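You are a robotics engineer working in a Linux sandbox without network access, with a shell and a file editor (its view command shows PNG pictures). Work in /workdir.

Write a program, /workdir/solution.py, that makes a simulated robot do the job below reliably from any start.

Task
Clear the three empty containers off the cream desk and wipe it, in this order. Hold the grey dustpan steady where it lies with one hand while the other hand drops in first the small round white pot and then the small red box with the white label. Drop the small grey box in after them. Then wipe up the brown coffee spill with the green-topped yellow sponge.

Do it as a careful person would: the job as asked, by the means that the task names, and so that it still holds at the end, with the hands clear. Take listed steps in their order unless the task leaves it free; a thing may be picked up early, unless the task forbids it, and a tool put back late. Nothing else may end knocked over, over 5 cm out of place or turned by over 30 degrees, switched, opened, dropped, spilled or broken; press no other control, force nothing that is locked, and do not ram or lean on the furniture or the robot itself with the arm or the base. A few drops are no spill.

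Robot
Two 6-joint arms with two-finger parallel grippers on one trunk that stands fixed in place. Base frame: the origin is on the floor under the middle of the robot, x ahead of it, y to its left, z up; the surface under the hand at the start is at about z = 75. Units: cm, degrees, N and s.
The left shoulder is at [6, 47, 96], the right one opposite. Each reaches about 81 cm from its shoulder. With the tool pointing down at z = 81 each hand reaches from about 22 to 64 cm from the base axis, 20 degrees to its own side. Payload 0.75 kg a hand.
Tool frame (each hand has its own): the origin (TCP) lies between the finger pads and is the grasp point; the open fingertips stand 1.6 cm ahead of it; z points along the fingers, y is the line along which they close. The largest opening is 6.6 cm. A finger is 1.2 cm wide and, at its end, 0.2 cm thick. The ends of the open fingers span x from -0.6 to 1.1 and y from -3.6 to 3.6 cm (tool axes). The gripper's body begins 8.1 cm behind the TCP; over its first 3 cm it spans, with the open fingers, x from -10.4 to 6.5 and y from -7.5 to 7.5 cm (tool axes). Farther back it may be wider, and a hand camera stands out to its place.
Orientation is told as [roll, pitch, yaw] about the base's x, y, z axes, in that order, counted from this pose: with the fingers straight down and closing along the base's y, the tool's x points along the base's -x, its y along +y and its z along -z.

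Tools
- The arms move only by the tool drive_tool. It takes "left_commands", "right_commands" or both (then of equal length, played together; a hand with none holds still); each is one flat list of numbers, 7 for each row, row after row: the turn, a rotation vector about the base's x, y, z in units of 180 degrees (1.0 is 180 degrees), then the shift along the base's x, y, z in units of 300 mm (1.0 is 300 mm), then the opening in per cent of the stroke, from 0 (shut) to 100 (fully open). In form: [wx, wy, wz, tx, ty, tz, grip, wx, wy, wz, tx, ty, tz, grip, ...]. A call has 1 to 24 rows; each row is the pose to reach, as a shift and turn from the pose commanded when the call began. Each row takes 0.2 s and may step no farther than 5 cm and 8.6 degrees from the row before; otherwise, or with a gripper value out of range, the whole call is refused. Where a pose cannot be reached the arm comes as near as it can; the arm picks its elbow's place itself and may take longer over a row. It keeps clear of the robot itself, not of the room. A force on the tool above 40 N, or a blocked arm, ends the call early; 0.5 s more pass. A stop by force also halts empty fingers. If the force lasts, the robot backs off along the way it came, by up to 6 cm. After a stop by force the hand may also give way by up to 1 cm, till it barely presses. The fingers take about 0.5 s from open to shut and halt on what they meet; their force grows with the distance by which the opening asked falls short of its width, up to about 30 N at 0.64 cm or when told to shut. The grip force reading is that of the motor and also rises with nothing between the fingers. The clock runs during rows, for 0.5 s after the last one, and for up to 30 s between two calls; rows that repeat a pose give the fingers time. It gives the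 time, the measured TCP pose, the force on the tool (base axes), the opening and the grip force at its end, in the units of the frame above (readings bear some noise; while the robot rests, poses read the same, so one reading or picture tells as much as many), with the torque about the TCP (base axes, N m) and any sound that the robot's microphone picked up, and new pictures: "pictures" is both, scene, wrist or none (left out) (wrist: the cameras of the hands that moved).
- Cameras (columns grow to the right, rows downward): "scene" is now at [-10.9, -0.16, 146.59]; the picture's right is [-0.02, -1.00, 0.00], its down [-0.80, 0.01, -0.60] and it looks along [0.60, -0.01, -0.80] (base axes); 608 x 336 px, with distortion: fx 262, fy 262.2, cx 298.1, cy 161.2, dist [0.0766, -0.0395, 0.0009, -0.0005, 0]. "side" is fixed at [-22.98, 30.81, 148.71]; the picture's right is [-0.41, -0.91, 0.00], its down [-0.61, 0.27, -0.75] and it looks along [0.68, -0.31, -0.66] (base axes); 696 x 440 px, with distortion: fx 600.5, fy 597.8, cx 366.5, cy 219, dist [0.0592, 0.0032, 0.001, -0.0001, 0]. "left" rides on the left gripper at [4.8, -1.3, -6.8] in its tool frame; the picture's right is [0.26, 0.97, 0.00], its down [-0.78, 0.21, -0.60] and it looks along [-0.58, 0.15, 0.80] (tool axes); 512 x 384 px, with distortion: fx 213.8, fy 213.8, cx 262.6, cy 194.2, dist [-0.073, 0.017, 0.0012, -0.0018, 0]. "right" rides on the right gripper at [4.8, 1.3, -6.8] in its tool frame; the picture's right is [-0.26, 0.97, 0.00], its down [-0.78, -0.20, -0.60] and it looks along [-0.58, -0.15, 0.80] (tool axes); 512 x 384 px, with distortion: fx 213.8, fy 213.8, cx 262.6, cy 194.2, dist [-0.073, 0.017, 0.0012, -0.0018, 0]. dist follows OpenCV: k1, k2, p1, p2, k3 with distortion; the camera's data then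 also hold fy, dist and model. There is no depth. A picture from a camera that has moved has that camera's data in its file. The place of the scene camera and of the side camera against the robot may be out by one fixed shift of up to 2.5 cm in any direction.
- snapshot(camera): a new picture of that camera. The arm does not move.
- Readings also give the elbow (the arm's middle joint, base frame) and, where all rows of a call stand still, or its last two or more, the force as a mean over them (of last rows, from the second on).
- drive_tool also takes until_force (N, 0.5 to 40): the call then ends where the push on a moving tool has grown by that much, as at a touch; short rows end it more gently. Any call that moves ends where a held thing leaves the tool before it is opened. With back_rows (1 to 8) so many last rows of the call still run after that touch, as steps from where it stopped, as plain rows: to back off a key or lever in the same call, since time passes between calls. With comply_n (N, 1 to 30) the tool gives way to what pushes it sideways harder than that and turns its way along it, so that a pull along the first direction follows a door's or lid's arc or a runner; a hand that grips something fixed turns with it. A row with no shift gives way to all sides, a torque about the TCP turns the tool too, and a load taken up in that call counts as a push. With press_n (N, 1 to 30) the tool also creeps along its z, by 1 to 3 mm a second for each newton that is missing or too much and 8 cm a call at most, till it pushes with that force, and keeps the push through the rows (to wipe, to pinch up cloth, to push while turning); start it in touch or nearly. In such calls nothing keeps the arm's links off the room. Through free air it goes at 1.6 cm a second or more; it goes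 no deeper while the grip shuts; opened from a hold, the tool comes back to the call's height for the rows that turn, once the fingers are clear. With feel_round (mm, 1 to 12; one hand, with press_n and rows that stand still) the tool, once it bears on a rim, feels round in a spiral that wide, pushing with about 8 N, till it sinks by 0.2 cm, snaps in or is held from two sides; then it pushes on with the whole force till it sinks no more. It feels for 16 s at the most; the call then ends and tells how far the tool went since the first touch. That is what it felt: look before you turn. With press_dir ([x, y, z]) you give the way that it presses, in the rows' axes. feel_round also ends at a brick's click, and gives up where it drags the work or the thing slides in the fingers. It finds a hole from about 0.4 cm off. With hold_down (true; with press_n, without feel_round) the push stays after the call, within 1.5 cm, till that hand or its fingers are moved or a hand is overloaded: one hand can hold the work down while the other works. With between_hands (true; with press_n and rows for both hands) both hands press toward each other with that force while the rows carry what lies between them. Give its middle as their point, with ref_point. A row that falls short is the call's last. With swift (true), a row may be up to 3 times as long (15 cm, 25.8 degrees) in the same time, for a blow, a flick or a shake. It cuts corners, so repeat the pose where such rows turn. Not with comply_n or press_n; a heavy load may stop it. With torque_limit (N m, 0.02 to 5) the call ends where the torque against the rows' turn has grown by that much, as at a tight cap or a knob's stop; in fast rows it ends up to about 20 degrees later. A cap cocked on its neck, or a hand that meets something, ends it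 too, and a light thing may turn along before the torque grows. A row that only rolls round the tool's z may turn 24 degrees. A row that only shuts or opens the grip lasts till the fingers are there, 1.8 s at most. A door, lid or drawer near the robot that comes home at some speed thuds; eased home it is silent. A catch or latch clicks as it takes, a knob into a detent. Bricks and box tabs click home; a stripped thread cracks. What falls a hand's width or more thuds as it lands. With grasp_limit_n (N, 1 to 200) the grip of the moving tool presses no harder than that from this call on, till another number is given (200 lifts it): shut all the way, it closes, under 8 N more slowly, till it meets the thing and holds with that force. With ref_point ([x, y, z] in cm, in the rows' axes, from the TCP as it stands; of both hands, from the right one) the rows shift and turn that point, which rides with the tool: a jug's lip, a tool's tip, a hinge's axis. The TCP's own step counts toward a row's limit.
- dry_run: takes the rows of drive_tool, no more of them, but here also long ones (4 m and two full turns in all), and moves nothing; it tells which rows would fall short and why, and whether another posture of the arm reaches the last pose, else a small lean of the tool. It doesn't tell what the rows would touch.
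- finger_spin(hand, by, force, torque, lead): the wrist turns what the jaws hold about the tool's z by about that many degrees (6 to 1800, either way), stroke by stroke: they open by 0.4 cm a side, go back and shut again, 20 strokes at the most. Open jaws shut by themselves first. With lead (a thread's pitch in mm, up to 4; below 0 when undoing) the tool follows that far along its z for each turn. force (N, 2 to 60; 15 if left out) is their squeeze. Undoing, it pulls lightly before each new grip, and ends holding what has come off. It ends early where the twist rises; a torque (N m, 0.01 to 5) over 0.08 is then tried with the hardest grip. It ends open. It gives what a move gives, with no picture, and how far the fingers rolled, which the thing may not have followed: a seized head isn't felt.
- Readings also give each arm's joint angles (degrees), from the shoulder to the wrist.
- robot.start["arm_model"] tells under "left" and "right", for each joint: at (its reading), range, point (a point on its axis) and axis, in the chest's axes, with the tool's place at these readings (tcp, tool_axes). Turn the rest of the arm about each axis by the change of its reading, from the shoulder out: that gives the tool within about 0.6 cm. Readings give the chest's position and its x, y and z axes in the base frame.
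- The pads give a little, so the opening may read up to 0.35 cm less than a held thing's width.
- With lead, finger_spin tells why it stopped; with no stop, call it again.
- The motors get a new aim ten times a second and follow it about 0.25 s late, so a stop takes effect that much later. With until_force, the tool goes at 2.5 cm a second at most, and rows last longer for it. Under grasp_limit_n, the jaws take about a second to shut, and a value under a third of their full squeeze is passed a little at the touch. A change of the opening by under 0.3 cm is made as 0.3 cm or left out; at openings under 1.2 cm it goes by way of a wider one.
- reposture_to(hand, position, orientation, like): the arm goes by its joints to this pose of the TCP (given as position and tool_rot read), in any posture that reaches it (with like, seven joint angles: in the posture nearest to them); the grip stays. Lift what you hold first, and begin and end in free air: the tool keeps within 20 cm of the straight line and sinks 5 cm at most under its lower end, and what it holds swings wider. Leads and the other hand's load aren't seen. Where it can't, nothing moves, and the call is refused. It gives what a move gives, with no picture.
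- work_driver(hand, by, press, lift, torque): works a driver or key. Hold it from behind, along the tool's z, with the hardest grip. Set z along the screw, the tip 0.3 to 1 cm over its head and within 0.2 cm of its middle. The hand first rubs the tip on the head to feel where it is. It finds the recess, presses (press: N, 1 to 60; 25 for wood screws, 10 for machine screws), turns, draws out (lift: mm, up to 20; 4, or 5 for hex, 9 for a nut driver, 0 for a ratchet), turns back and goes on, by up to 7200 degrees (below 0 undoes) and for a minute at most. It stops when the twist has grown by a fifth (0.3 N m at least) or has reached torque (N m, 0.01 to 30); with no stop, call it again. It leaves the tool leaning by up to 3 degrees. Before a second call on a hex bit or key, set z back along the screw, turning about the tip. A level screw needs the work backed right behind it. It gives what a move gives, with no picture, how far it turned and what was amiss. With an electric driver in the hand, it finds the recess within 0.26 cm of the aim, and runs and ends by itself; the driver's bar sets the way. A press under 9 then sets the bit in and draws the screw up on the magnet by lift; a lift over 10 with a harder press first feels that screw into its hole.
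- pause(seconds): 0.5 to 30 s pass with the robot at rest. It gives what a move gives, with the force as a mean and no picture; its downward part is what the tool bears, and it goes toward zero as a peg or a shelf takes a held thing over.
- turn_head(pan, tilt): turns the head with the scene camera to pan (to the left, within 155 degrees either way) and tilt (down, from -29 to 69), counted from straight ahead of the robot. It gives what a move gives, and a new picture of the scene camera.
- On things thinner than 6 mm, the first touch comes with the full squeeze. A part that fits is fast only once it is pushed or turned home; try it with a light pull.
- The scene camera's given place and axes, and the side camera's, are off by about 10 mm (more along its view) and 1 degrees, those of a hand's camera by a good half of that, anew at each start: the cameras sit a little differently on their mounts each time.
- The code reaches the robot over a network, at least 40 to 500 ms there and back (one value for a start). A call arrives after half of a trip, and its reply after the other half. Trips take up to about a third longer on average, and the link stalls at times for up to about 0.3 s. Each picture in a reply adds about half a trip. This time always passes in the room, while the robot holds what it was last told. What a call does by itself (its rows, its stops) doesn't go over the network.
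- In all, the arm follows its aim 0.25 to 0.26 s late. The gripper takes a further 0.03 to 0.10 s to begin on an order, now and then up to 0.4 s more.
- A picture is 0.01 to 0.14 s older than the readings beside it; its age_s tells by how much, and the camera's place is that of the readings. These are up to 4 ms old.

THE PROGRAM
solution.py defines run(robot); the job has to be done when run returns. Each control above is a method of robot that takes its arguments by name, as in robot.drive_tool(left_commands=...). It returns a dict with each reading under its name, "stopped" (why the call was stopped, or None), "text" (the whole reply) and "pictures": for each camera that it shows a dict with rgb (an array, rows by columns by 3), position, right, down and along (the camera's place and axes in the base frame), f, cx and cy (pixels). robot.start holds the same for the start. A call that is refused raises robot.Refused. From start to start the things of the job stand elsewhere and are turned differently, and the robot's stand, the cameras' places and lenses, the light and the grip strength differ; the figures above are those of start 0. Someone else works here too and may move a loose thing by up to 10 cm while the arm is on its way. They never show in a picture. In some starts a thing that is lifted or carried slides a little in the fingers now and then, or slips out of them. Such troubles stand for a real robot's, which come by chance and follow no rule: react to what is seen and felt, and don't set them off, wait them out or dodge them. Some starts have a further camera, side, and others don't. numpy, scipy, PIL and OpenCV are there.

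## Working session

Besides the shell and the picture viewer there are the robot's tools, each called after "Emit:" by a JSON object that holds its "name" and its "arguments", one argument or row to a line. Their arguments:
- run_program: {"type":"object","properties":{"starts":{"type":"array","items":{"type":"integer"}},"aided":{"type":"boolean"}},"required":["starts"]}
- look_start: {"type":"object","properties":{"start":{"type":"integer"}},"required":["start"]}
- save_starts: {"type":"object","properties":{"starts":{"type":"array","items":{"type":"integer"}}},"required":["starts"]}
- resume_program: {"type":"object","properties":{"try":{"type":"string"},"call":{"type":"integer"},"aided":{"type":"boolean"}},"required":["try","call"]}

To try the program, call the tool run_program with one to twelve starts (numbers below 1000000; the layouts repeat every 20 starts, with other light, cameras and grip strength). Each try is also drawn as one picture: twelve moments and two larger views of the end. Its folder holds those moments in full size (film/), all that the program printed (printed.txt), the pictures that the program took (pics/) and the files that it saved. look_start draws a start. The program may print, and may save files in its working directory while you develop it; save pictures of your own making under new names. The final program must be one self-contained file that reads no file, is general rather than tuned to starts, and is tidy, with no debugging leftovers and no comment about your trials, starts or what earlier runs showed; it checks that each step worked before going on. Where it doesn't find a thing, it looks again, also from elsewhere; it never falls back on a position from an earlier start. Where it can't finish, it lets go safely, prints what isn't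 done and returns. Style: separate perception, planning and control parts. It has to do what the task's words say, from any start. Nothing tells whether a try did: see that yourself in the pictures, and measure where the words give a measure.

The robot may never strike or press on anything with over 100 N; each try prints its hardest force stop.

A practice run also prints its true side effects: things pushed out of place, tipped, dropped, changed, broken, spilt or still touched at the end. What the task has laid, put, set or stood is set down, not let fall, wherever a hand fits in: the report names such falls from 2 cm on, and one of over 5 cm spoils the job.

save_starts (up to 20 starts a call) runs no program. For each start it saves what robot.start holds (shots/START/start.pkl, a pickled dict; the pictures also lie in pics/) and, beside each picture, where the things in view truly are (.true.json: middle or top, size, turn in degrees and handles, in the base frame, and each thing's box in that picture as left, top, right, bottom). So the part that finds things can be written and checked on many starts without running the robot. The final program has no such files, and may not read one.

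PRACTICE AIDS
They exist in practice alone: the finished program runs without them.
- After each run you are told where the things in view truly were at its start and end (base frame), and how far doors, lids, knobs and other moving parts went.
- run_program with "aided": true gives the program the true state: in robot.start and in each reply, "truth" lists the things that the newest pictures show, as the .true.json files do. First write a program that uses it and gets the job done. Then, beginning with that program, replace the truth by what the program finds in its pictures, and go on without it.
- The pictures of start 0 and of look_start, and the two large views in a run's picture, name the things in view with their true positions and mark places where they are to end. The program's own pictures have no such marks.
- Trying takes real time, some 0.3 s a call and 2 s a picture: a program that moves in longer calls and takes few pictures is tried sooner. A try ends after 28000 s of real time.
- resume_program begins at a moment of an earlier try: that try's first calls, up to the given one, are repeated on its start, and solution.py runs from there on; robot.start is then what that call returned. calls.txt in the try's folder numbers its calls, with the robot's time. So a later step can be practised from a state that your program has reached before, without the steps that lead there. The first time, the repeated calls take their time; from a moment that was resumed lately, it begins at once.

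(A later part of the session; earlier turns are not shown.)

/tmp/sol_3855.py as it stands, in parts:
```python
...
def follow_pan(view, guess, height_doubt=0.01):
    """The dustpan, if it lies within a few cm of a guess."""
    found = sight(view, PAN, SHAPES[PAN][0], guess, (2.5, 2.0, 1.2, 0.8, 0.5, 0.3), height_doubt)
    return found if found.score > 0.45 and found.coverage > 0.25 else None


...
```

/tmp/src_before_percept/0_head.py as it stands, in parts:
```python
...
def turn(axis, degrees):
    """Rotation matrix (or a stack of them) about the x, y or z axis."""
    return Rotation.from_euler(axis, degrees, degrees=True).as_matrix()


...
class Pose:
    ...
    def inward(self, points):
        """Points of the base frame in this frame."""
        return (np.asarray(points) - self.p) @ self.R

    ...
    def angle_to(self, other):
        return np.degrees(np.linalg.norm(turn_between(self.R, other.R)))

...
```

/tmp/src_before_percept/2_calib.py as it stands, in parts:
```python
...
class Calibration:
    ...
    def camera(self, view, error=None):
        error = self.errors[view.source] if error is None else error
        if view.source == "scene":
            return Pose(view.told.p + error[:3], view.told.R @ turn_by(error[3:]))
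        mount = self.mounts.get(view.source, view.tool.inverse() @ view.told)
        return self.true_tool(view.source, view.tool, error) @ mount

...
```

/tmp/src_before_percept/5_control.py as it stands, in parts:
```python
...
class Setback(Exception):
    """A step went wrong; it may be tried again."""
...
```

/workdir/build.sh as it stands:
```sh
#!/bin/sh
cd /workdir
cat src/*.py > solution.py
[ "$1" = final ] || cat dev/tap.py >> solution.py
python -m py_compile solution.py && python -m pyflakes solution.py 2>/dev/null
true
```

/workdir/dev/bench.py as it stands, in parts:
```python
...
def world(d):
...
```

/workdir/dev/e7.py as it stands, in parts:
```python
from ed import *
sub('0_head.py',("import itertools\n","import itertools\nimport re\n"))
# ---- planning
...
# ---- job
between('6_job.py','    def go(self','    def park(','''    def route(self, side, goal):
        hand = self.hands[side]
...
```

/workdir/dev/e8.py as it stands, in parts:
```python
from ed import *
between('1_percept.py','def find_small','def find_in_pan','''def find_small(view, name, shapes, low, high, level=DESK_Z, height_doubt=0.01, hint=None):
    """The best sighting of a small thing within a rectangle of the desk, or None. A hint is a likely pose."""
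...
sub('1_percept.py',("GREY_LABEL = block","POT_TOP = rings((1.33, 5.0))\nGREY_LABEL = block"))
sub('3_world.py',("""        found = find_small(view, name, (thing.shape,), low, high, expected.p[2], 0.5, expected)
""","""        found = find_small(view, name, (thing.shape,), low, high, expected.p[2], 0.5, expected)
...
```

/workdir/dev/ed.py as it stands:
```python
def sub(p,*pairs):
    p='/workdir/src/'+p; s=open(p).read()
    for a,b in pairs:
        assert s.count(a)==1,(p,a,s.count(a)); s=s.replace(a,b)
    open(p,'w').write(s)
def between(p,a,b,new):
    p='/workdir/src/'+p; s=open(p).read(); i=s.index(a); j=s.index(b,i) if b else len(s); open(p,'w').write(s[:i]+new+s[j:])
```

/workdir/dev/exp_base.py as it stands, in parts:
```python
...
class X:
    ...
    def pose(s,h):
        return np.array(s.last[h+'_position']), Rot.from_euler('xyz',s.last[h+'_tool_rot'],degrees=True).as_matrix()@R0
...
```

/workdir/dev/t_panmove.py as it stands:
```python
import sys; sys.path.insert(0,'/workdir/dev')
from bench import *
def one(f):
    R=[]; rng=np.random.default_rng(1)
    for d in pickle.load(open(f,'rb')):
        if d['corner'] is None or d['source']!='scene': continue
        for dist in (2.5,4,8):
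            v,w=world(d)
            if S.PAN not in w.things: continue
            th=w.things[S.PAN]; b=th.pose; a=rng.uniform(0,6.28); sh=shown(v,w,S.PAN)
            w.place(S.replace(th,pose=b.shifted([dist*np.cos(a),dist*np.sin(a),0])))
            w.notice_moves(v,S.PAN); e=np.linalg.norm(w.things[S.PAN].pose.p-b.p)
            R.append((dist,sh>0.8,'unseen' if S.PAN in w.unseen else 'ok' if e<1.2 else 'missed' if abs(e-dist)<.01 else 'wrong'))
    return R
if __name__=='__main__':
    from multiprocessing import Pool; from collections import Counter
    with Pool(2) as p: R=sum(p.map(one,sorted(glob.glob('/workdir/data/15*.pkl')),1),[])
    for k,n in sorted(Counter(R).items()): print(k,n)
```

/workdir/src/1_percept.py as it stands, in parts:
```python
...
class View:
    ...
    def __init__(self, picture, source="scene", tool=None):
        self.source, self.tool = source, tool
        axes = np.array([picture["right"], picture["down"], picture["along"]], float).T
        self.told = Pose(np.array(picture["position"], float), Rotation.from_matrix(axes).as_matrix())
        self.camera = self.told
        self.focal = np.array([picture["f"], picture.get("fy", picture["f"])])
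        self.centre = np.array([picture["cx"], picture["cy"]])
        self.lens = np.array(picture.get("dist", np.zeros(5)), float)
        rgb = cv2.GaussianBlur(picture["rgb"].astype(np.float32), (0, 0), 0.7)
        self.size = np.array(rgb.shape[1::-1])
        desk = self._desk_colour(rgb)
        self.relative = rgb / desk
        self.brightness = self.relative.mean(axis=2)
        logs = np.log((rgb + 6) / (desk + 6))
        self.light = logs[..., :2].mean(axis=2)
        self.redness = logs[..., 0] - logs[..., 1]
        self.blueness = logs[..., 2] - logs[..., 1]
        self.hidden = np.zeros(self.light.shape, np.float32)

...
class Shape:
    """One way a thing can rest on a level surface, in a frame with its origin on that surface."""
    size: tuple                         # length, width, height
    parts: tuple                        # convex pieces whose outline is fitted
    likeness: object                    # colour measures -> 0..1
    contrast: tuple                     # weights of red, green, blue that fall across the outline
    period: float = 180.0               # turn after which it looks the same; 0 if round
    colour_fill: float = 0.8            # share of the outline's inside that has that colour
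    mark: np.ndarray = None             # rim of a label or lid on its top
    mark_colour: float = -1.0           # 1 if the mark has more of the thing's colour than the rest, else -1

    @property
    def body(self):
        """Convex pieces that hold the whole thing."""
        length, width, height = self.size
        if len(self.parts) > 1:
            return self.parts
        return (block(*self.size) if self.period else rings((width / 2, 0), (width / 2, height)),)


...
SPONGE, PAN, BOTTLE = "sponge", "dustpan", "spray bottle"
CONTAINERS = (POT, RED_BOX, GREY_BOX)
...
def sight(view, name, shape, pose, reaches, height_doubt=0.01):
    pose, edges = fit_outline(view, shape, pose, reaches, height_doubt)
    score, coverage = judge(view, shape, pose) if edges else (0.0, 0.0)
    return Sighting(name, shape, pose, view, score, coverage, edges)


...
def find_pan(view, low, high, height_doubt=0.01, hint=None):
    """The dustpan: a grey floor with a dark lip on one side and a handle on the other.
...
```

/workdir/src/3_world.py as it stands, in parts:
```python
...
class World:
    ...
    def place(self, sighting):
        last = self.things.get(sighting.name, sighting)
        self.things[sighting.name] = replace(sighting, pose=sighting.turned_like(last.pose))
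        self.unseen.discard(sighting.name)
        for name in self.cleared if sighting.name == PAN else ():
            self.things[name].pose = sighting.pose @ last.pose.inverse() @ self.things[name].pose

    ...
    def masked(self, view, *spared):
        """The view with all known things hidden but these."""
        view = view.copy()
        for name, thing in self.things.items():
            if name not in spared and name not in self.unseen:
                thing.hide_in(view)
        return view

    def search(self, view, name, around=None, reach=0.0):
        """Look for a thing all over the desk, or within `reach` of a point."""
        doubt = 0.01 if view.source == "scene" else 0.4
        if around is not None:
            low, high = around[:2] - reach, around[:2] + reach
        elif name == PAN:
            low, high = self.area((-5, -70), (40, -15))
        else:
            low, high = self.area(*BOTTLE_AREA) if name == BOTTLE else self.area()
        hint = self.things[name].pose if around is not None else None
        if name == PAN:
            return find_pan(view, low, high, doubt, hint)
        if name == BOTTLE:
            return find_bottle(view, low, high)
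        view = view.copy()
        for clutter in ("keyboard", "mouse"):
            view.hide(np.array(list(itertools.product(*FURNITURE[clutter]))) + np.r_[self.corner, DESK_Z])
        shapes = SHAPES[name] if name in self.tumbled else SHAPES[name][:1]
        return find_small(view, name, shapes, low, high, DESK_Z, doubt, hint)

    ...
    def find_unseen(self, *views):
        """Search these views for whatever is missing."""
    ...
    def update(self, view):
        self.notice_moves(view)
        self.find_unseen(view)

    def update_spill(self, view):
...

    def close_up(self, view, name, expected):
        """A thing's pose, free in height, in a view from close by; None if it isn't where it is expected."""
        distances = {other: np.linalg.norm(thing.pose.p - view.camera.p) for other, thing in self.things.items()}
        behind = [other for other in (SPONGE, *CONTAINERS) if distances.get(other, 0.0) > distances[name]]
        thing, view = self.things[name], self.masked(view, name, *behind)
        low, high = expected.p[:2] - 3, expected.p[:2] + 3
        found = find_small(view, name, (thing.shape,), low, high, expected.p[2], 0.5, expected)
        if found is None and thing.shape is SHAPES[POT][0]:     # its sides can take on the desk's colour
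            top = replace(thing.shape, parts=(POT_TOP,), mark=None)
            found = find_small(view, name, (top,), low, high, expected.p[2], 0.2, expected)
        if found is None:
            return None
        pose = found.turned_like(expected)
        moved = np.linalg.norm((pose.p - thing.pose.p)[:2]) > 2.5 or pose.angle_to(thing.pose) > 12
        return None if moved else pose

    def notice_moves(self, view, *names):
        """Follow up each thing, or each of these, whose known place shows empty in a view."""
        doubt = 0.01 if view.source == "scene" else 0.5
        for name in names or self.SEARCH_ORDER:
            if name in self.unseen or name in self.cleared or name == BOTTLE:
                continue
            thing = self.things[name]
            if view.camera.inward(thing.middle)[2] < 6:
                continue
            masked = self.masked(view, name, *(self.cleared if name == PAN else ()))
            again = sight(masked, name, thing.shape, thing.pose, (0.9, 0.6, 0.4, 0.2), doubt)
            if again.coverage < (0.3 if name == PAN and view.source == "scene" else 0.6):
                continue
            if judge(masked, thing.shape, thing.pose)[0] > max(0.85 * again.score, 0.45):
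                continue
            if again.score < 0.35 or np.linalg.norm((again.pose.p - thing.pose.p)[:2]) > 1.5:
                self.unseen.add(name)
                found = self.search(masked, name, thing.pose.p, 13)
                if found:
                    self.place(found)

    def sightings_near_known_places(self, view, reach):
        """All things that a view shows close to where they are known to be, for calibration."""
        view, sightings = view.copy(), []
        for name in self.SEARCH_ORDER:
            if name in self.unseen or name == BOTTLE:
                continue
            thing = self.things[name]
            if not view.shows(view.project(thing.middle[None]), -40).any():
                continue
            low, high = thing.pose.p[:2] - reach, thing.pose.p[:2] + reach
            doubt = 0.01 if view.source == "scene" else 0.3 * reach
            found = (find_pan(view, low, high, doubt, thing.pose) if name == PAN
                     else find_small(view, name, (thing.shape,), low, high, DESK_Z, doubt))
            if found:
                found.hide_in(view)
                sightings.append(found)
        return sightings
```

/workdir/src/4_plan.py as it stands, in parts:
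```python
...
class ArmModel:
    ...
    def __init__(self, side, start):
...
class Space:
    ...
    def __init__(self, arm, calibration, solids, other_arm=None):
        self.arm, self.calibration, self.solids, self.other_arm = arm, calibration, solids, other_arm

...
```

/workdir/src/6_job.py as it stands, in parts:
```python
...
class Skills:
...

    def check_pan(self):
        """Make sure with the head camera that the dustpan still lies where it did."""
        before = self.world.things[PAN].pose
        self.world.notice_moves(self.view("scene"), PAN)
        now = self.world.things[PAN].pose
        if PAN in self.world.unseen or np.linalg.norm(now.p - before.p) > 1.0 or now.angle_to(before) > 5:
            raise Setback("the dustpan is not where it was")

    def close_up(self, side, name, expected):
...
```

```bash
cd /workdir && export OMP_NUM_THREADS=1 OPENBLAS_NUM_THREADS=1 && python - <<'EOF'
import sys; sys.path.insert(0,'dev')
from ed import *
between('3_world.py','    def notice_moves(self','    def sightings_near_known','''    def follow_pan(self, view):
        """The dustpan overlaps its old place even after a move, so that place has to compete with those nearby."""
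        pan, view = self.things[PAN], self.masked(view, PAN, *self.cleared)
        stayed = sight(view, PAN, pan.shape, pan.pose, (0.6, 0.4, 0.2))
        found = self.search(view, PAN, pan.pose.p, 13)
        best = found if found and found.score > stayed.score + 0.05 else stayed
        if best.score > 0.45 and best.coverage > 0.3 and not best.pose.is_near(pan.pose, 1.3, 5):
            self.place(best)
        elif best.score < 0.45 and best.coverage > 0.3:
            self.unseen.add(PAN)

    def notice_moves(self, view):
        """Note each small thing whose known place shows empty in a view."""
        for name in sorted({*CONTAINERS, SPONGE} - self.unseen - self.cleared):
            thing = self.things[name]
            if view.camera.inward(thing.middle)[2] > 6:
                again = sight(self.masked(view, name), name, thing.shape, thing.pose, (0.9, 0.6, 0.4, 0.2),
                              view.height_doubt)
                if again.coverage > 0.6 and (again.score < 0.35 or not again.pose.is_near(thing.pose, 1.5, 180)):
                    self.unseen.add(name)

''')
sub('3_world.py',
('''        self.notice_moves(view)
        self.find_unseen(view)
''','''        if view.source == "scene" and PAN not in self.unseen:
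            self.follow_pan(view)
        self.notice_moves(view)
        self.find_unseen(view)
'''),
('''        doubt = 0.01 if view.source == "scene" else 0.4
        if around''','''        if around'''),
('find_pan(view, low, high, doubt, hint)','find_pan(view, low, high, view.height_doubt, hint)'),
('DESK_Z, doubt, hint)','DESK_Z, view.height_doubt, hint)'),
('''        moved = np.linalg.norm((pose.p - thing.pose.p)[:2]) > 2.5 or pose.angle_to(thing.pose) > 12
        return None if moved else pose
''','''        return pose if pose.is_near(thing.pose, 2.5, 12) else None
'''))
sub('1_percept.py',
('''        self.source, self.tool = source, tool
''','''        self.source, self.tool = source, tool
        self.height_doubt = 0.01 if source == "scene" else 0.4      # how far a thing may seem off the desk
'''))
sub('0_head.py',
('''    @property
    def yaw''','''    def is_near(self, other, cm, degrees):
        """Whether two poses agree this well in their place as seen from above, and in their turn."""
        return np.linalg.norm((self.p - other.p)[:2]) < cm and self.angle_to(other) <= degrees

    @property
    def yaw'''))
between('6_job.py','    def check_pan(self','    def close_up(self','''    def check_pan(self):
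        """Make sure with the head camera that the dustpan still lies where it did."""
        before = self.world.things[PAN].pose
        self.world.follow_pan(self.view("scene"))
        if PAN in self.world.unseen or not self.world.things[PAN].pose.is_near(before, 1.0, 4):
            raise Setback("the dustpan is not where it was")

''')
EOF
./build.sh; sed -i 's/w.notice_moves(v,S.PAN)/w.follow_pan(v)/; s/for dist in (2.5,4,8)/for dist in (0.5,2.5,4,8)/' dev/t_panmove.py; python dev/t_panmove.py
```

```text
(0.5, np.False_, 'ok') 46
(0.5, np.False_, 'wrong') 1
(0.5, np.True_, 'ok') 93
(2.5, np.False_, 'missed') 2
(2.5, np.False_, 'ok') 41
(2.5, np.False_, 'unseen') 2
(2.5, np.False_, 'wrong') 2
(2.5, np.True_, 'missed') 1
(2.5, np.True_, 'ok') 92
(4, np.False_, 'missed') 11
(4, np.False_, 'ok') 33
(4, np.False_, 'unseen') 2
(4, np.False_, 'wrong') 1
(4, np.True_, 'missed') 1
(4, np.True_, 'ok') 92
(8, np.False_, 'ok') 42
(8, np.False_, 'unseen') 2
(8, np.False_, 'wrong') 3
(8, np.True_, 'ok') 93
```

```bash
cd /workdir && python - <<'EOF'
import sys; sys.path.insert(0,'dev')
from ed import *
between('4_plan.py','    GUARDED_FINGER = ','\n    def __init__(self, side, start)','''    GUARDED_FINGER = np.array([(0.25, 0.25, 0.3, 1.2), (0.9, 0.7, -2.3, 1.7), (-0.9, 0.7, -2.3, 1.7),
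                               (1.75, 1.3, -4.2, 1.8), (-1.75, 1.3, -4.2, 1.8), (1.7, 1.1, -6.2, 2.35),
                               (-1.7, 1.1, -6.2, 2.35)])
''')
EOF
./build.sh; awk 'length>120{print FILENAME": "FNR}' src/*.py; cat dev/trace.py; export OMP_NUM_THREADS=1 OPENBLAS_NUM_THREADS=1; timeout 300 python dev/rp.py 15.29 2>&1 | tail -20
```

```text
"""python dev/trace.py RUN... : replay with the run's own source; writes RUN/trace.txt, view sheets and benchmark data"""
import sys; sys.path.insert(0,'/workdir/dev')
from rp import *
import io,contextlib,inspect
def one(a):
    S=module(rundir(a)); fake=Fake(log(a)); V=instrument(S,fake); out={}; oi=S.View.__init__; of=S.Skills.framed; oc=S.Link._call
    def init(s,pic,*x,**k): oi(s,pic,*x,**k); s.pic=pic; s.truth=dict(fake.truth)
    def framed(j,v):
        v=of(j,v); out[v.call]=dict(run=a,call=v.call,pic=v.pic,source=v.source,camera=(v.camera.p,v.camera.R),hidden=v.hidden>0.5,truth=v.truth,corner=j.world.corner,held=[h.load.name for h in j.hands.values() if h.load]); return v
    def call(s,side,rows,opt):
        try: return oc(s,side,rows,opt)
        finally:
            if fake.i<len(fake.L):
                r=s.readings; rd=s.read(side); t=rows[-1]; f=r[side+'_force']; fr=sys._getframe(); st=[]
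                while fr: st.append(fr.f_code.co_name); fr=fr.f_back
                st=[x for x in st[1:st.index('persist') if 'persist' in st else st.index('leave') if 'leave' in st else 6] if x not in('drive','<lambda>','raise_command','follow','step','travel')][:2]
                print(f"{fake.i:3d} {side[0]} n{len(rows):2d} t{r['t']:4.0f} {rd.p[0]:5.1f} {rd.p[1]:5.1f} {rd.p[2]:5.1f} lag {rd.p[0]-t.p[0]:4.1f} {rd.p[1]-t.p[1]:4.1f} {rd.p[2]-t.p[2]:4.1f} F {f[0]:.0f} {f[1]:.0f} {f[2]:.0f} op {r[side+'_opening']:.2f} g{r[side+'_grip_force']:.0f} {'<'.join(st)} {'OUT' if 'out of reach' in r['text'] else ''} {(r['stopped'] or '')[11:65]}")
    S.View.__init__=init; S.Skills.framed=framed; S.Link._call=call
    with open(rundir(a)+'/trace.txt','w') as f, contextlib.redirect_stdout(f):
        try: S.run(fake)
        except End as e: print('END',e)
    os.makedirs(rundir(a)+'/marked',exist_ok=True)
    for v,im in zip(V,pictures(S,V)): cv2.imwrite(rundir(a)+f'/marked/{v.call:03d}.jpg',im)
    if fake.truth: pickle.dump(list(out.values()),open(f'/workdir/data/{a}.pkl','wb'))
    return a,open(rundir(a)+'/trace.txt').read().count('END')
if __name__=='__main__':
    from multiprocessing import Pool
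    runs=[]
    for a in sys.argv[1:]: runs+=[a] if '.' in a else [f'{a}.{d.split("start")[-1]}' for d in sorted(glob.glob(f'/workdir/runs/{int(a):03d}_*'))]
    with Pool(2,maxtasksperchild=1) as p: print('diverged:',[a for a,e in p.map(one,runs,1) if e])
[5] place scene spong e+0.1,-0.4,-0.0,-1 s0.97 c1.00  
[5] place scene grey  e-0.1,-0.7,-0.0,-3 s0.78 c1.00  
[5] place scene white e-0.2,-0.2,-0.0,+0 s0.84 c1.00  
[23] BA 2.0s white e+0.1,+0.2,+0.0,+0 | grey  e+0.2,+0.3,+0.0,+1 | spong e+0.0,+0.3,+0.0,+1 | dustp e+0.5,-0.1,+0.0,+1 | red b e+0.2,+0.0,+0.0,+1
    5du:0.11 5re:0.11 5sp:0.09 5gr:0.10 5wh:0.15 7du:0.30 7re:0.03 7sp:0.02 7gr:0.05 7wh:0.06 9sp:0.03 9gr:0.05 9wh:0.04 11sp:0.03 11gr:0.04 11wh:0.06 13du:0.05 16du:0.08 16re:0.03 18du:0.05 18gr:0.10 20du:0.04 20sp:0.05 20gr:0.05 20wh:0.15 22sp:0.05 22gr:0.07 22wh:0.06
    scene [ 0.  -1.4  0.4] [ 0.1 -1.1 -1.4]
    left [ 0.1 -0.   0. ] [-0.2 -0.4  1.5] [-0.1  0.2 -0.2] [ 2.5 -0.  -0.5]
    right [ 0.2 -0.1 -0.1] [-0.2  0.6  1.2] [-0.3 -0.2  0.2] [ 7.5 -0.7 -2.3]
[23] BA 1.9s white e-0.0,+0.2,+0.0,+0 | grey  e+0.2,+0.4,+0.0,+1 | spong e+0.0,+0.3,+0.0,+1 | dustp e+0.4,-0.1,+0.0,+1 | red b e-0.1,+0.0,+0.0,+1
    5du:0.12 5re:0.11 5sp:0.09 5gr:0.10 5wh:0.17 7du:0.68 7re:0.03 7sp:0.03 7gr:0.04 7wh:0.05 9sp:0.03 9gr:0.04 9wh:0.03 11sp:0.02 11gr:0.04 11wh:0.04 13du:0.06 16du:0.05 16re:0.03 18du:0.04 18re:0.04 18gr:0.07 20du:0.06 20sp:0.04 20gr:0.04 20wh:0.10 22sp:0.03 22gr:0.07 22wh:0.03
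    scene [-0.4 -1.4  0.2] [ 0.3 -1.1 -1.4]
    left [ 0.1  0.1 -0.1] [ 0.1 -0.5  1.4] [-0.1  0.1 -0.2] [ 2.7  0.3 -0.6]
    right [ 0.1 -0.1 -0. ] [0.1 0.7 0.9] [-0.4 -0.3  0.3] [ 7.9 -0.8 -2.4]
[23] BA 2.0s white e-0.1,+0.2,+0.0,+0 | grey  e+0.1,+0.3,+0.0,+1 | spong e-0.1,+0.3,+0.0,+0 | dustp e+0.3,-0.1,+0.0,+1 | red b e-0.2,+0.1,+0.0,+1
    5du:0.12 5re:0.11 5sp:0.09 5gr:0.10 5wh:0.17 7re:0.02 7sp:0.02 7gr:0.05 7wh:0.05 9sp:0.03 9gr:0.05 9wh:0.03 11sp:0.02 11gr:0.04 11wh:0.04 13du:0.06 16du:0.05 16re:0.03 18du:0.03 18re:0.04 18gr:0.07 20du:0.05 20sp:0.04 20gr:0.04 20wh:0.10 22sp:0.03 22gr:0.07 22wh:0.03
    scene [-0.4 -1.1  0.2] [ 0.3 -0.9 -1.4]
    left [ 0.2  0.  -0.1] [-0.  -0.6  1.6] [-0.1  0.1 -0.2] [ 2.5  0.3 -0.6]
    right [ 0.1 -0.1 -0. ] [0.  0.8 1. ] [-0.4 -0.2  0.3] [ 7.9 -0.8 -2.4]
END diverged at 27: snapshot ['camera'] vs snapshot ['camera']
cpu 19
```

Emit:
{"name": "run_program", "arguments": {
  "starts": [14,15,16,17,18,19,44,45,46,47,48,51],
  "aided": true
}}

```text
start 14: the program ran to its end; ended at 192 s after 136 calls; force stops 0; side effects: sponge was laid on the spill, not wiped over it; picture: runs/019_start14/film.png
truly, at the start (base frame, cm): dustpan middle [37.0, -21.0, 78.2], turned 9.0 degrees; tablet pot middle [48.2, 5.8, 77.5], turned -146.0 degrees; spare parts box middle [36.8, 0.2, 75.9], turned -84.0 degrees; washer box middle [63.3, 17.7, 76.0], turned 50.0 degrees; sponge middle [49.6, 16.5, 76.6]; alcohol spray bottle trigger middle [39.7, 30.5, 94.5], turned to -0.0 degrees (shut 0.0, open 20.0); degasser power switch middle [35.0, 44.9, 104.9], turned to -7.0 degrees (shut -7.0, open 7.0); alcohol spray bottle middle [40.2, 33.5, 87.0], turned 80.0 degrees; short stack detector power switch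 middle [35.0, 44.0, 91.8], turned to -7.0 degrees (shut -7.0, open 7.0); short stack detector zero key middle [35.3, 48.0, 93.6], slid to -0.0 (shut 0.0, open 0.3); short stack detector lamp key middle [35.3, 48.0, 91.4], slid to -0.0 (shut 0.0, open 0.3); short stack pump power switch middle [35.0, 44.0, 78.2], turned to -7.0 degrees (shut -7.0, open 7.0); short stack pump test key middle [35.3, 48.0, 80.0], slid to -0.0 (shut 0.0, open 0.3); short stack pump run key middle [35.3, 48.0, 77.8], slid to -0.0 (shut 0.0, open 0.3); printer power switch middle [66.1, -0.5, 119.8], turned to 7.0 degrees (shut -7.0, open 7.0); spare leak tray middle [59.1, 53.0, 110.9], turned -129.0 degrees
truly, at the end (base frame, cm): dustpan middle [37.1, -21.0, 78.2], turned 11.0 degrees; tablet pot middle [44.4, -11.6, 77.9], turned -134.0 degrees; spare parts box middle [39.4, -14.2, 76.3], turned -71.0 degrees; washer box middle [39.3, -14.5, 78.2], turned 15.0 degrees; sponge middle [49.6, 16.5, 76.6]; alcohol spray bottle trigger middle [39.7, 30.5, 94.5], turned to -0.0 degrees (shut 0.0, open 20.0); short stack detector power switch middle [35.0, 44.0, 91.8], turned to -7.0 degrees (shut -7.0, open 7.0); alcohol spray bottle middle [40.2, 33.5, 87.0], turned 80.0 degrees; computer power key middle [50.9, -49.5, 85.0], slid to -0.0 (shut 0.0, open 0.3); short stack detector door middle [36.0, 63.3, 95.1], turned to 0.0 degrees (shut 0.0, open 115.0)
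truly, parts that move: alcohol spray bottle trigger turns from 0 (shut) to 20 (open) degrees: -0 at the start, -0 to -0 on the way, -0 at the end; degasser power switch turns from -7 (shut) to 7 (open) degrees: -7 at the start, -7 to -7 on the way, -7 at the end; short stack detector power switch turns from -7 (shut) to 7 (open) degrees: -7 at the start, -7 to -7 on the way, -7 at the end; short stack detector zero key slides from 0 (shut) to 3 (open) mm: -0 at the start, -0 to -0 on the way, -0 at the end; short stack detector lamp key slides from 0 (shut) to 3 (open) mm: -0 at the start, -0 to -0 on the way, -0 at the end; short stack pump power switch turns from -7 (shut) to 7 (open) degrees: -7 at the start, -7 to -7 on the way, -7 at the end; short stack pump test key slides from 0 (shut) to 3 (open) mm: -0 at the start, -0 to -0 on the way, -0 at the end; short stack pump run key slides from 0 (shut) to 3 (open) mm: -0 at the start, -0 to -0 on the way, -0 at the end
Setback: the grey box has missed the dustpan.
Not done: dropping in the grey box, wiping up the spill (no hand can bring the grey box to the dustpan).
calls 137 cpu 26

start 15: the program ran to its end; ended at 260 s after 152 calls; force stops 0; side effects: none; picture: runs/019_start15/film.png
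truly, at the start (base frame, cm): dustpan middle [43.6, -11.8, 78.2], turned 157.0 degrees; tablet pot middle [56.4, 13.4, 77.5], turned -120.0 degrees; spare parts box middle [33.2, 13.9, 75.9], turned -11.0 degrees; washer box middle [67.4, 19.1, 76.0], turned 148.0 degrees; sponge middle [59.0, 23.8, 76.6]; alcohol spray bottle trigger middle [44.7, 35.5, 94.5], turned to -0.0 degrees (shut 0.0, open 20.0); degasser power switch middle [40.0, 49.9, 104.9], turned to -7.0 degrees (shut -7.0, open 7.0); alcohol spray bottle middle [45.2, 38.5, 87.0], turned 80.0 degrees; short stack detector power switch middle [40.0, 49.0, 91.8], turned to -7.0 degrees (shut -7.0, open 7.0); short stack detector zero key middle [40.3, 53.0, 93.6], slid to -0.0 (shut 0.0, open 0.3); short stack detector lamp key middle [40.3, 53.0, 91.4], slid to -0.0 (shut 0.0, open 0.3); short stack pump power switch middle [40.0, 49.0, 78.2], turned to -7.0 degrees (shut -7.0, open 7.0); short stack pump test key middle [40.3, 53.0, 80.0], slid to -0.0 (shut 0.0, open 0.3); printer power switch middle [71.1, 4.5, 119.8], turned to 7.0 degrees (shut -7.0, open 7.0); short stack pump run key middle [40.3, 53.0, 77.8], slid to -0.0 (shut 0.0, open 0.3)
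truly, at the end (base frame, cm): dustpan middle [43.2, -11.3, 78.2], turned 155.0 degrees; tablet pot middle [43.6, -6.8, 77.9], turned -110.0 degrees; spare parts box middle [36.8, -5.2, 76.3], turned -74.0 degrees; washer box middle [35.2, -14.8, 76.4], turned 116.0 degrees; sponge middle [59.6, 24.1, 76.6]; degasser power switch middle [40.0, 49.9, 104.9], turned to -7.0 degrees (shut -7.0, open 7.0); alcohol spray bottle trigger middle [44.7, 35.5, 94.5], turned to -0.0 degrees (shut 0.0, open 20.0); short stack detector power switch middle [40.0, 49.0, 91.8], turned to -7.0 degrees (shut -7.0, open 7.0); alcohol spray bottle middle [45.2, 38.5, 87.0], turned 80.0 degrees
truly, parts that move: alcohol spray bottle trigger turns from 0 (shut) to 20 (open) degrees: -0 at the start, -0 to -0 on the way, -0 at the end; degasser power switch turns from -7 (shut) to 7 (open) degrees: -7 at the start, -7 to -7 on the way, -7 at the end; short stack detector power switch turns from -7 (shut) to 7 (open) degrees: -7 at the start, -7 to -7 on the way, -7 at the end; short stack detector zero key slides from 0 (shut) to 3 (open) mm: -0 at the start, -0 to -0 on the way, -0 at the end; short stack detector lamp key slides from 0 (shut) to 3 (open) mm: -0 at the start, -0 to -0 on the way, -0 at the end; short stack pump power switch turns from -7 (shut) to 7 (open) degrees: -7 at the start, -7 to -7 on the way, -7 at the end; short stack pump test key slides from 0 (shut) to 3 (open) mm: -0 at the start, -0 to -0 on the way, -0 at the end; printer power switch turns from -7 (shut) to 7 (open) degrees: 7 at the start, 7 to 7 on the way, 7 at the end
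Done.
calls 153 cpu 22

start 16: the program ran to its end; ended at 228 s after 150 calls; force stops 0; side effects: none; picture: runs/019_start16/film.png
truly, at the start (base frame, cm): dustpan middle [41.5, -11.6, 78.2], turned 7.0 degrees; tablet pot middle [50.0, 12.9, 77.5], turned -137.0 degrees; spare parts box middle [32.0, 16.3, 75.9], turned 115.0 degrees; washer box middle [65.0, 14.9, 76.0], turned 152.0 degrees; sponge middle [51.7, 28.4, 76.6]; alcohol spray bottle trigger middle [39.7, 40.5, 94.5], turned to -0.0 degrees (shut 0.0, open 20.0); degasser power switch middle [35.0, 54.9, 104.9], turned to -7.0 degrees (shut -7.0, open 7.0); short stack detector power switch middle [35.0, 54.0, 91.8], turned to -7.0 degrees (shut -7.0, open 7.0); alcohol spray bottle middle [40.2, 43.5, 87.0], turned 80.0 degrees; short stack detector zero key middle [35.3, 58.0, 93.6], slid to -0.0 (shut 0.0, open 0.3); short stack detector lamp key middle [35.3, 58.0, 91.4], slid to -0.0 (shut 0.0, open 0.3); printer power switch middle [66.1, 9.5, 119.8], turned to 7.0 degrees (shut -7.0, open 7.0); desk drawer middle [45.3, 5.5, 61.0], slid to 0.0 (shut 0.0, open 30.0); short stack pump power switch middle [35.0, 54.0, 78.2], turned to -7.0 degrees (shut -7.0, open 7.0); printer paper tray middle [75.3, 21.5, 117.4], slid to 0.0 (shut 0.0, open 17.0); short stack pump test key middle [35.3, 58.0, 80.0], slid to -0.0 (shut 0.0, open 0.3)
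truly, at the end (base frame, cm): dustpan middle [41.4, -11.6, 78.2], turned 8.0 degrees; tablet pot middle [48.2, -2.3, 77.9], turned -158.0 degrees; spare parts box middle [43.1, -4.3, 76.3], turned 145.0 degrees; washer box middle [46.0, -11.3, 76.4], turned 105.0 degrees; sponge middle [52.7, 28.5, 76.6]; alcohol spray bottle trigger middle [39.7, 40.5, 94.5], turned to -0.0 degrees (shut 0.0, open 20.0); computer power key middle [50.9, -39.5, 85.0], slid to -0.0 (shut 0.0, open 0.3); alcohol spray bottle middle [40.2, 43.5, 87.0], turned 80.0 degrees
truly, parts that move: alcohol spray bottle trigger turns from 0 (shut) to 20 (open) degrees: -0 at the start, -0 to -0 on the way, -0 at the end; degasser power switch turns from -7 (shut) to 7 (open) degrees: -7 at the start, -7 to -7 on the way, -7 at the end; short stack detector power switch turns from -7 (shut) to 7 (open) degrees: -7 at the start, -7 to -7 on the way, -7 at the end; short stack detector zero key slides from 0 (shut) to 3 (open) mm: -0 at the start, -0 to -0 on the way, -0 at the end; short stack detector lamp key slides from 0 (shut) to 3 (open) mm: -0 at the start, -0 to -0 on the way, -0 at the end; printer power switch turns from -7 (shut) to 7 (open) degrees: 7 at the start, 7 to 7 on the way, 7 at the end; desk drawer slides from 0 (shut) to 300 (open) mm: 0 at the start, 0 to 0 on the way, 0 at the end; short stack pump power switch turns from -7 (shut) to 7 (open) degrees: -7 at the start, -7 to -7 on the way, -7 at the end
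Done.
calls 151 cpu 23

start 17: the program ran to its end; ended at 301 s after 177 calls; force stops 0; side effects: none; picture: runs/019_start17/film.png
truly, at the start (base frame, cm): dustpan middle [41.5, -17.0, 78.2], turned -155.0 degrees; tablet pot middle [45.6, 7.7, 77.5], turned -80.0 degrees; spare parts box middle [31.1, 7.1, 75.9], turned -56.0 degrees; washer box middle [62.5, 7.0, 76.0], turned -17.0 degrees; sponge middle [49.1, 19.7, 76.6]; alcohol spray bottle trigger middle [39.7, 30.5, 94.5], turned to -0.0 degrees (shut 0.0, open 20.0); alcohol spray bottle middle [40.2, 33.5, 87.0], turned 80.0 degrees; degasser power switch middle [35.0, 44.9, 104.9], turned to -7.0 degrees (shut -7.0, open 7.0); short stack detector power switch middle [35.0, 44.0, 91.8], turned to -7.0 degrees (shut -7.0, open 7.0); short stack detector zero key middle [35.3, 48.0, 93.6], slid to -0.0 (shut 0.0, open 0.3); short stack detector lamp key middle [35.3, 48.0, 91.4], slid to -0.0 (shut 0.0, open 0.3); short stack pump power switch middle [35.0, 44.0, 78.2], turned to -7.0 degrees (shut -7.0, open 7.0); printer power switch middle [66.1, -0.5, 119.8], turned to 7.0 degrees (shut -7.0, open 7.0); short stack pump test key middle [35.3, 48.0, 80.0], slid to -0.0 (shut 0.0, open 0.3); desk drawer middle [45.3, -4.5, 61.0], slid to 0.0 (shut 0.0, open 30.0); short stack pump run key middle [35.3, 48.0, 77.8], slid to -0.0 (shut 0.0, open 0.3)
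truly, at the end (base frame, cm): dustpan middle [41.5, -17.0, 78.2], turned -155.0 degrees; tablet pot middle [30.8, -10.7, 77.9], turned -155.0 degrees; spare parts box middle [35.6, -14.4, 76.3], turned -54.0 degrees; washer box middle [34.5, -15.1, 78.2], turned -70.0 degrees; sponge middle [49.5, 20.3, 76.6]; degasser power switch middle [35.0, 44.9, 104.9], turned to -7.0 degrees (shut -7.0, open 7.0); alcohol spray bottle trigger middle [39.7, 30.5, 94.5], turned to -0.0 degrees (shut 0.0, open 20.0); short stack detector power switch middle [35.0, 44.0, 91.8], turned to -7.0 degrees (shut -7.0, open 7.0); alcohol spray bottle middle [40.2, 33.5, 87.0], turned 80.0 degrees; short stack detector door middle [36.0, 63.3, 95.1], turned to 0.0 degrees (shut 0.0, open 115.0)
truly, parts that move: alcohol spray bottle trigger turns from 0 (shut) to 20 (open) degrees: -0 at the start, -0 to -0 on the way, -0 at the end; degasser power switch turns from -7 (shut) to 7 (open) degrees: -7 at the start, -7 to -7 on the way, -7 at the end; short stack detector power switch turns from -7 (shut) to 7 (open) degrees: -7 at the start, -7 to -7 on the way, -7 at the end; short stack detector zero key slides from 0 (shut) to 3 (open) mm: -0 at the start, -0 to -0 on the way, -0 at the end; short stack detector lamp key slides from 0 (shut) to 3 (open) mm: -0 at the start, -0 to -0 on the way, -0 at the end; short stack pump power switch turns from -7 (shut) to 7 (open) degrees: -7 at the start, -7 to -7 on the way, -7 at the end; printer power switch turns from -7 (shut) to 7 (open) degrees: 7 at the start, 7 to 7 on the way, 7 at the end; short stack pump test key slides from 0 (shut) to 3 (open) mm: -0 at the start, -0 to -0 on the way, -0 at the end
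The grey box was let go in the dustpan and is nowhere else, but it can't be made out there.
Done.
calls 178 cpu 33

start 18: the program ran to its end; ended at 236 s after 151 calls; force stops 0; side effects: none; picture: runs/019_start18/film.png
truly, at the start (base frame, cm): dustpan middle [37.0, -7.3, 78.2], turned 5.0 degrees; tablet pot middle [52.5, 15.4, 77.5], turned -28.0 degrees; spare parts box middle [37.1, 14.6, 75.9], turned -15.0 degrees; washer box middle [61.3, 17.7, 76.0], turned -66.0 degrees; sponge middle [46.7, 28.0, 76.6]; alcohol spray bottle trigger middle [39.7, 40.5, 94.5], turned to -0.0 degrees (shut 0.0, open 20.0); alcohol spray bottle middle [40.2, 43.5, 87.0], turned 80.0 degrees; degasser power switch middle [35.0, 54.9, 104.9], turned to -7.0 degrees (shut -7.0, open 7.0); short stack detector power switch middle [35.0, 54.0, 91.8], turned to -7.0 degrees (shut -7.0, open 7.0); short stack detector lamp key middle [35.3, 58.0, 91.4], slid to -0.0 (shut 0.0, open 0.3); short stack pump power switch middle [35.0, 54.0, 78.2], turned to -7.0 degrees (shut -7.0, open 7.0); short stack pump test key middle [35.3, 58.0, 80.0], slid to -0.0 (shut 0.0, open 0.3); printer power switch middle [66.1, 9.5, 119.8], turned to 7.0 degrees (shut -7.0, open 7.0); short stack pump run key middle [35.3, 58.0, 77.8], slid to -0.0 (shut 0.0, open 0.3); spare leak tray middle [59.1, 63.0, 110.9], turned -129.0 degrees; printer paper tray middle [75.3, 21.5, 117.4], slid to 0.0 (shut 0.0, open 17.0)
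truly, at the end (base frame, cm): dustpan middle [36.8, -7.2, 78.2], turned 6.0 degrees; tablet pot middle [39.2, 0.8, 77.9], turned -50.0 degrees; spare parts box middle [45.4, -0.8, 76.3], turned -55.0 degrees; washer box middle [40.8, -8.1, 76.4], turned -62.0 degrees; sponge middle [47.4, 28.6, 76.6]; alcohol spray bottle trigger middle [39.7, 40.5, 94.5], turned to -0.0 degrees (shut 0.0, open 20.0); computer power key middle [50.9, -39.5, 85.0], slid to -0.0 (shut 0.0, open 0.3); alcohol spray bottle middle [40.2, 43.5, 87.0], turned 80.0 degrees
truly, parts that move: alcohol spray bottle trigger turns from 0 (shut) to 20 (open) degrees: -0 at the start, -0 to -0 on the way, -0 at the end; degasser power switch turns from -7 (shut) to 7 (open) degrees: -7 at the start, -7 to -7 on the way, -7 at the end; short stack detector power switch turns from -7 (shut) to 7 (open) degrees: -7 at the start, -7 to -7 on the way, -7 at the end; short stack detector lamp key slides from 0 (shut) to 3 (open) mm: -0 at the start, -0 to -0 on the way, -0 at the end; short stack pump power switch turns from -7 (shut) to 7 (open) degrees: -7 at the start, -7 to -7 on the way, -7 at the end; short stack pump test key slides from 0 (shut) to 3 (open) mm: -0 at the start, -0 to -0 on the way, -0 at the end; printer power switch turns from -7 (shut) to 7 (open) degrees: 7 at the start, 7 to 7 on the way, 7 at the end; short stack pump run key slides from 0 (shut) to 3 (open) mm: -0 at the start, -0 to -0 on the way, -0 at the end
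Done.
calls 152 cpu 24

start 19: the program ran to its end; ended at 226 s after 151 calls; force stops 0; side effects: none; picture: runs/019_start19/film.png
truly, at the start (base frame, cm): dustpan middle [37.4, -20.0, 78.2], turned -8.0 degrees; tablet pot middle [42.8, 2.7, 77.5], turned 33.0 degrees; spare parts box middle [29.7, 5.5, 75.9], turned 22.0 degrees; washer box middle [58.4, -0.2, 76.0], turned 46.0 degrees; sponge middle [55.6, 18.4, 76.6]; alcohol spray bottle trigger middle [39.7, 30.5, 94.5], turned to -0.0 degrees (shut 0.0, open 20.0); degasser power switch middle [35.0, 44.9, 104.9], turned to -7.0 degrees (shut -7.0, open 7.0); alcohol spray bottle middle [40.2, 33.5, 87.0], turned 80.0 degrees; short stack detector power switch middle [35.0, 44.0, 91.8], turned to -7.0 degrees (shut -7.0, open 7.0); short stack detector zero key middle [35.3, 48.0, 93.6], slid to -0.0 (shut 0.0, open 0.3); short stack detector lamp key middle [35.3, 48.0, 91.4], slid to -0.0 (shut 0.0, open 0.3); printer power switch middle [66.1, -0.5, 119.8], turned to 7.0 degrees (shut -7.0, open 7.0); short stack pump power switch middle [35.0, 44.0, 78.2], turned to -7.0 degrees (shut -7.0, open 7.0); short stack pump test key middle [35.3, 48.0, 80.0], slid to -0.0 (shut 0.0, open 0.3); printer paper tray middle [75.3, 11.5, 117.4], slid to 0.0 (shut 0.0, open 17.0); short stack pump run key middle [35.3, 48.0, 77.8], slid to -0.0 (shut 0.0, open 0.3)
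truly, at the end (base frame, cm): dustpan middle [37.3, -19.9, 78.2], turned -8.0 degrees; tablet pot middle [46.4, -12.5, 77.9], turned -31.0 degrees; spare parts box middle [41.1, -13.4, 76.3], turned -77.0 degrees; washer box middle [44.3, -22.6, 76.4], turned 57.0 degrees; sponge middle [56.5, 17.9, 76.6]; degasser power switch middle [35.0, 44.9, 104.9], turned to -7.0 degrees (shut -7.0, open 7.0); alcohol spray bottle trigger middle [39.7, 30.5, 94.5], turned to -0.0 degrees (shut 0.0, open 20.0); short stack detector power switch middle [35.0, 44.0, 91.8], turned to -7.0 degrees (shut -7.0, open 7.0); short stack detector zero key middle [35.3, 48.0, 93.6], slid to -0.0 (shut 0.0, open 0.3); short stack detector lamp key middle [35.3, 48.0, 91.4], slid to -0.0 (shut 0.0, open 0.3); alcohol spray bottle middle [40.2, 33.5, 87.0], turned 80.0 degrees; short stack detector door middle [36.0, 63.3, 95.1], turned to 0.0 degrees (shut 0.0, open 115.0); short stack pump power switch middle [35.0, 44.0, 78.2], turned to -7.0 degrees (shut -7.0, open 7.0)
truly, parts that move: alcohol spray bottle trigger turns from 0 (shut) to 20 (open) degrees: -0 at the start, -0 to -0 on the way, -0 at the end; degasser power switch turns from -7 (shut) to 7 (open) degrees: -7 at the start, -7 to -7 on the way, -7 at the end; short stack detector power switch turns from -7 (shut) to 7 (open) degrees: -7 at the start, -7 to -7 on the way, -7 at the end; short stack detector zero key slides from 0 (shut) to 3 (open) mm: -0 at the start, -0 to -0 on the way, -0 at the end; short stack detector lamp key slides from 0 (shut) to 3 (open) mm: -0 at the start, -0 to -0 on the way, -0 at the end; printer power switch turns from -7 (shut) to 7 (open) degrees: 7 at the start, 7 to 7 on the way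, 7 at the end; short stack pump power switch turns from -7 (shut) to 7 (open) degrees: -7 at the start, -7 to -7 on the way, -7 at the end; short stack pump test key slides from 0 (shut) to 3 (open) mm: -0 at the start, -0 to -0 on the way, -0 at the end
Done.
calls 152 cpu 26

start 44: the program ran to its end; ended at 278 s after 152 calls; force stops 0; side effects: none; picture: runs/019_start44/film.png
truly, at the start (base frame, cm): dustpan middle [34.8, -13.9, 78.2], turned -11.0 degrees; tablet pot middle [47.7, 8.1, 77.5], turned -10.0 degrees; spare parts box middle [37.9, 8.4, 75.9], turned 4.0 degrees; washer box middle [58.9, 1.9, 76.0], turned 18.0 degrees; sponge middle [43.8, 20.6, 76.6]; alcohol spray bottle trigger middle [34.7, 30.5, 94.5], turned to -0.0 degrees (shut 0.0, open 20.0); degasser power switch middle [30.0, 44.9, 104.9], turned to -7.0 degrees (shut -7.0, open 7.0); alcohol spray bottle middle [35.2, 33.5, 87.0], turned 80.0 degrees; short stack detector power switch middle [30.0, 44.0, 91.8], turned to -7.0 degrees (shut -7.0, open 7.0); short stack detector zero key middle [30.3, 48.0, 93.6], slid to -0.0 (shut 0.0, open 0.3); printer power switch middle [61.1, -0.5, 119.8], turned to 7.0 degrees (shut -7.0, open 7.0); short stack detector lamp key middle [30.3, 48.0, 91.4], slid to -0.0 (shut 0.0, open 0.3); spare parts box middle [70.0, -9.5, 118.5], turned -90.0 degrees; short stack pump power switch middle [30.0, 44.0, 78.2], turned to -7.0 degrees (shut -7.0, open 7.0); printer paper tray middle [70.3, 11.5, 117.4], slid to 0.0 (shut 0.0, open 17.0); short stack pump test key middle [30.3, 48.0, 80.0], slid to -0.0 (shut 0.0, open 0.3)
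truly, at the end (base frame, cm): dustpan middle [34.7, -14.1, 78.2], turned -10.0 degrees; tablet pot middle [45.2, -7.3, 77.9], turned -52.0 degrees; spare parts box middle [39.3, -7.7, 76.3], turned -54.0 degrees; washer box middle [39.7, -20.5, 76.4], turned 76.0 degrees; sponge middle [43.5, 19.9, 76.6]; alcohol spray bottle trigger middle [34.7, 30.5, 94.5], turned to -0.0 degrees (shut 0.0, open 20.0); short stack detector power switch middle [30.0, 44.0, 91.8], turned to -7.0 degrees (shut -7.0, open 7.0); alcohol spray bottle middle [35.2, 33.5, 87.0], turned 80.0 degrees; computer power key middle [45.9, -49.5, 85.0], slid to -0.0 (shut 0.0, open 0.3); short stack detector door middle [31.1, 63.3, 95.1], turned to 0.0 degrees (shut 0.0, open 115.0); short stack pump power switch middle [30.0, 44.0, 78.2], turned to -7.0 degrees (shut -7.0, open 7.0); spare leak tray middle [54.1, 53.0, 110.9], turned -129.0 degrees
truly, parts that move: alcohol spray bottle trigger turns from 0 (shut) to 20 (open) degrees: -0 at the start, -0 to -0 on the way, -0 at the end; degasser power switch turns from -7 (shut) to 7 (open) degrees: -7 at the start, -7 to -7 on the way, -7 at the end; short stack detector power switch turns from -7 (shut) to 7 (open) degrees: -7 at the start, -7 to -7 on the way, -7 at the end; short stack detector zero key slides from 0 (shut) to 3 (open) mm: -0 at the start, -0 to -0 on the way, -0 at the end; printer power switch turns from -7 (shut) to 7 (open) degrees: 7 at the start, 7 to 7 on the way, 7 at the end; short stack detector lamp key slides from 0 (shut) to 3 (open) mm: -0 at the start, -0 to -0 on the way, -0 at the end; short stack pump power switch turns from -7 (shut) to 7 (open) degrees: -7 at the start, -7 to -7 on the way, -7 at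 the end; printer paper tray slides from 0 (shut) to 170 (open) mm: 0 at the start, 0 to 0 on the way, 0 at the end
Done.
calls 153 cpu 28

start 45: the program ran to its end; ended at 235 s after 154 calls; force stops 0; side effects: none; picture: runs/019_start45/film.png
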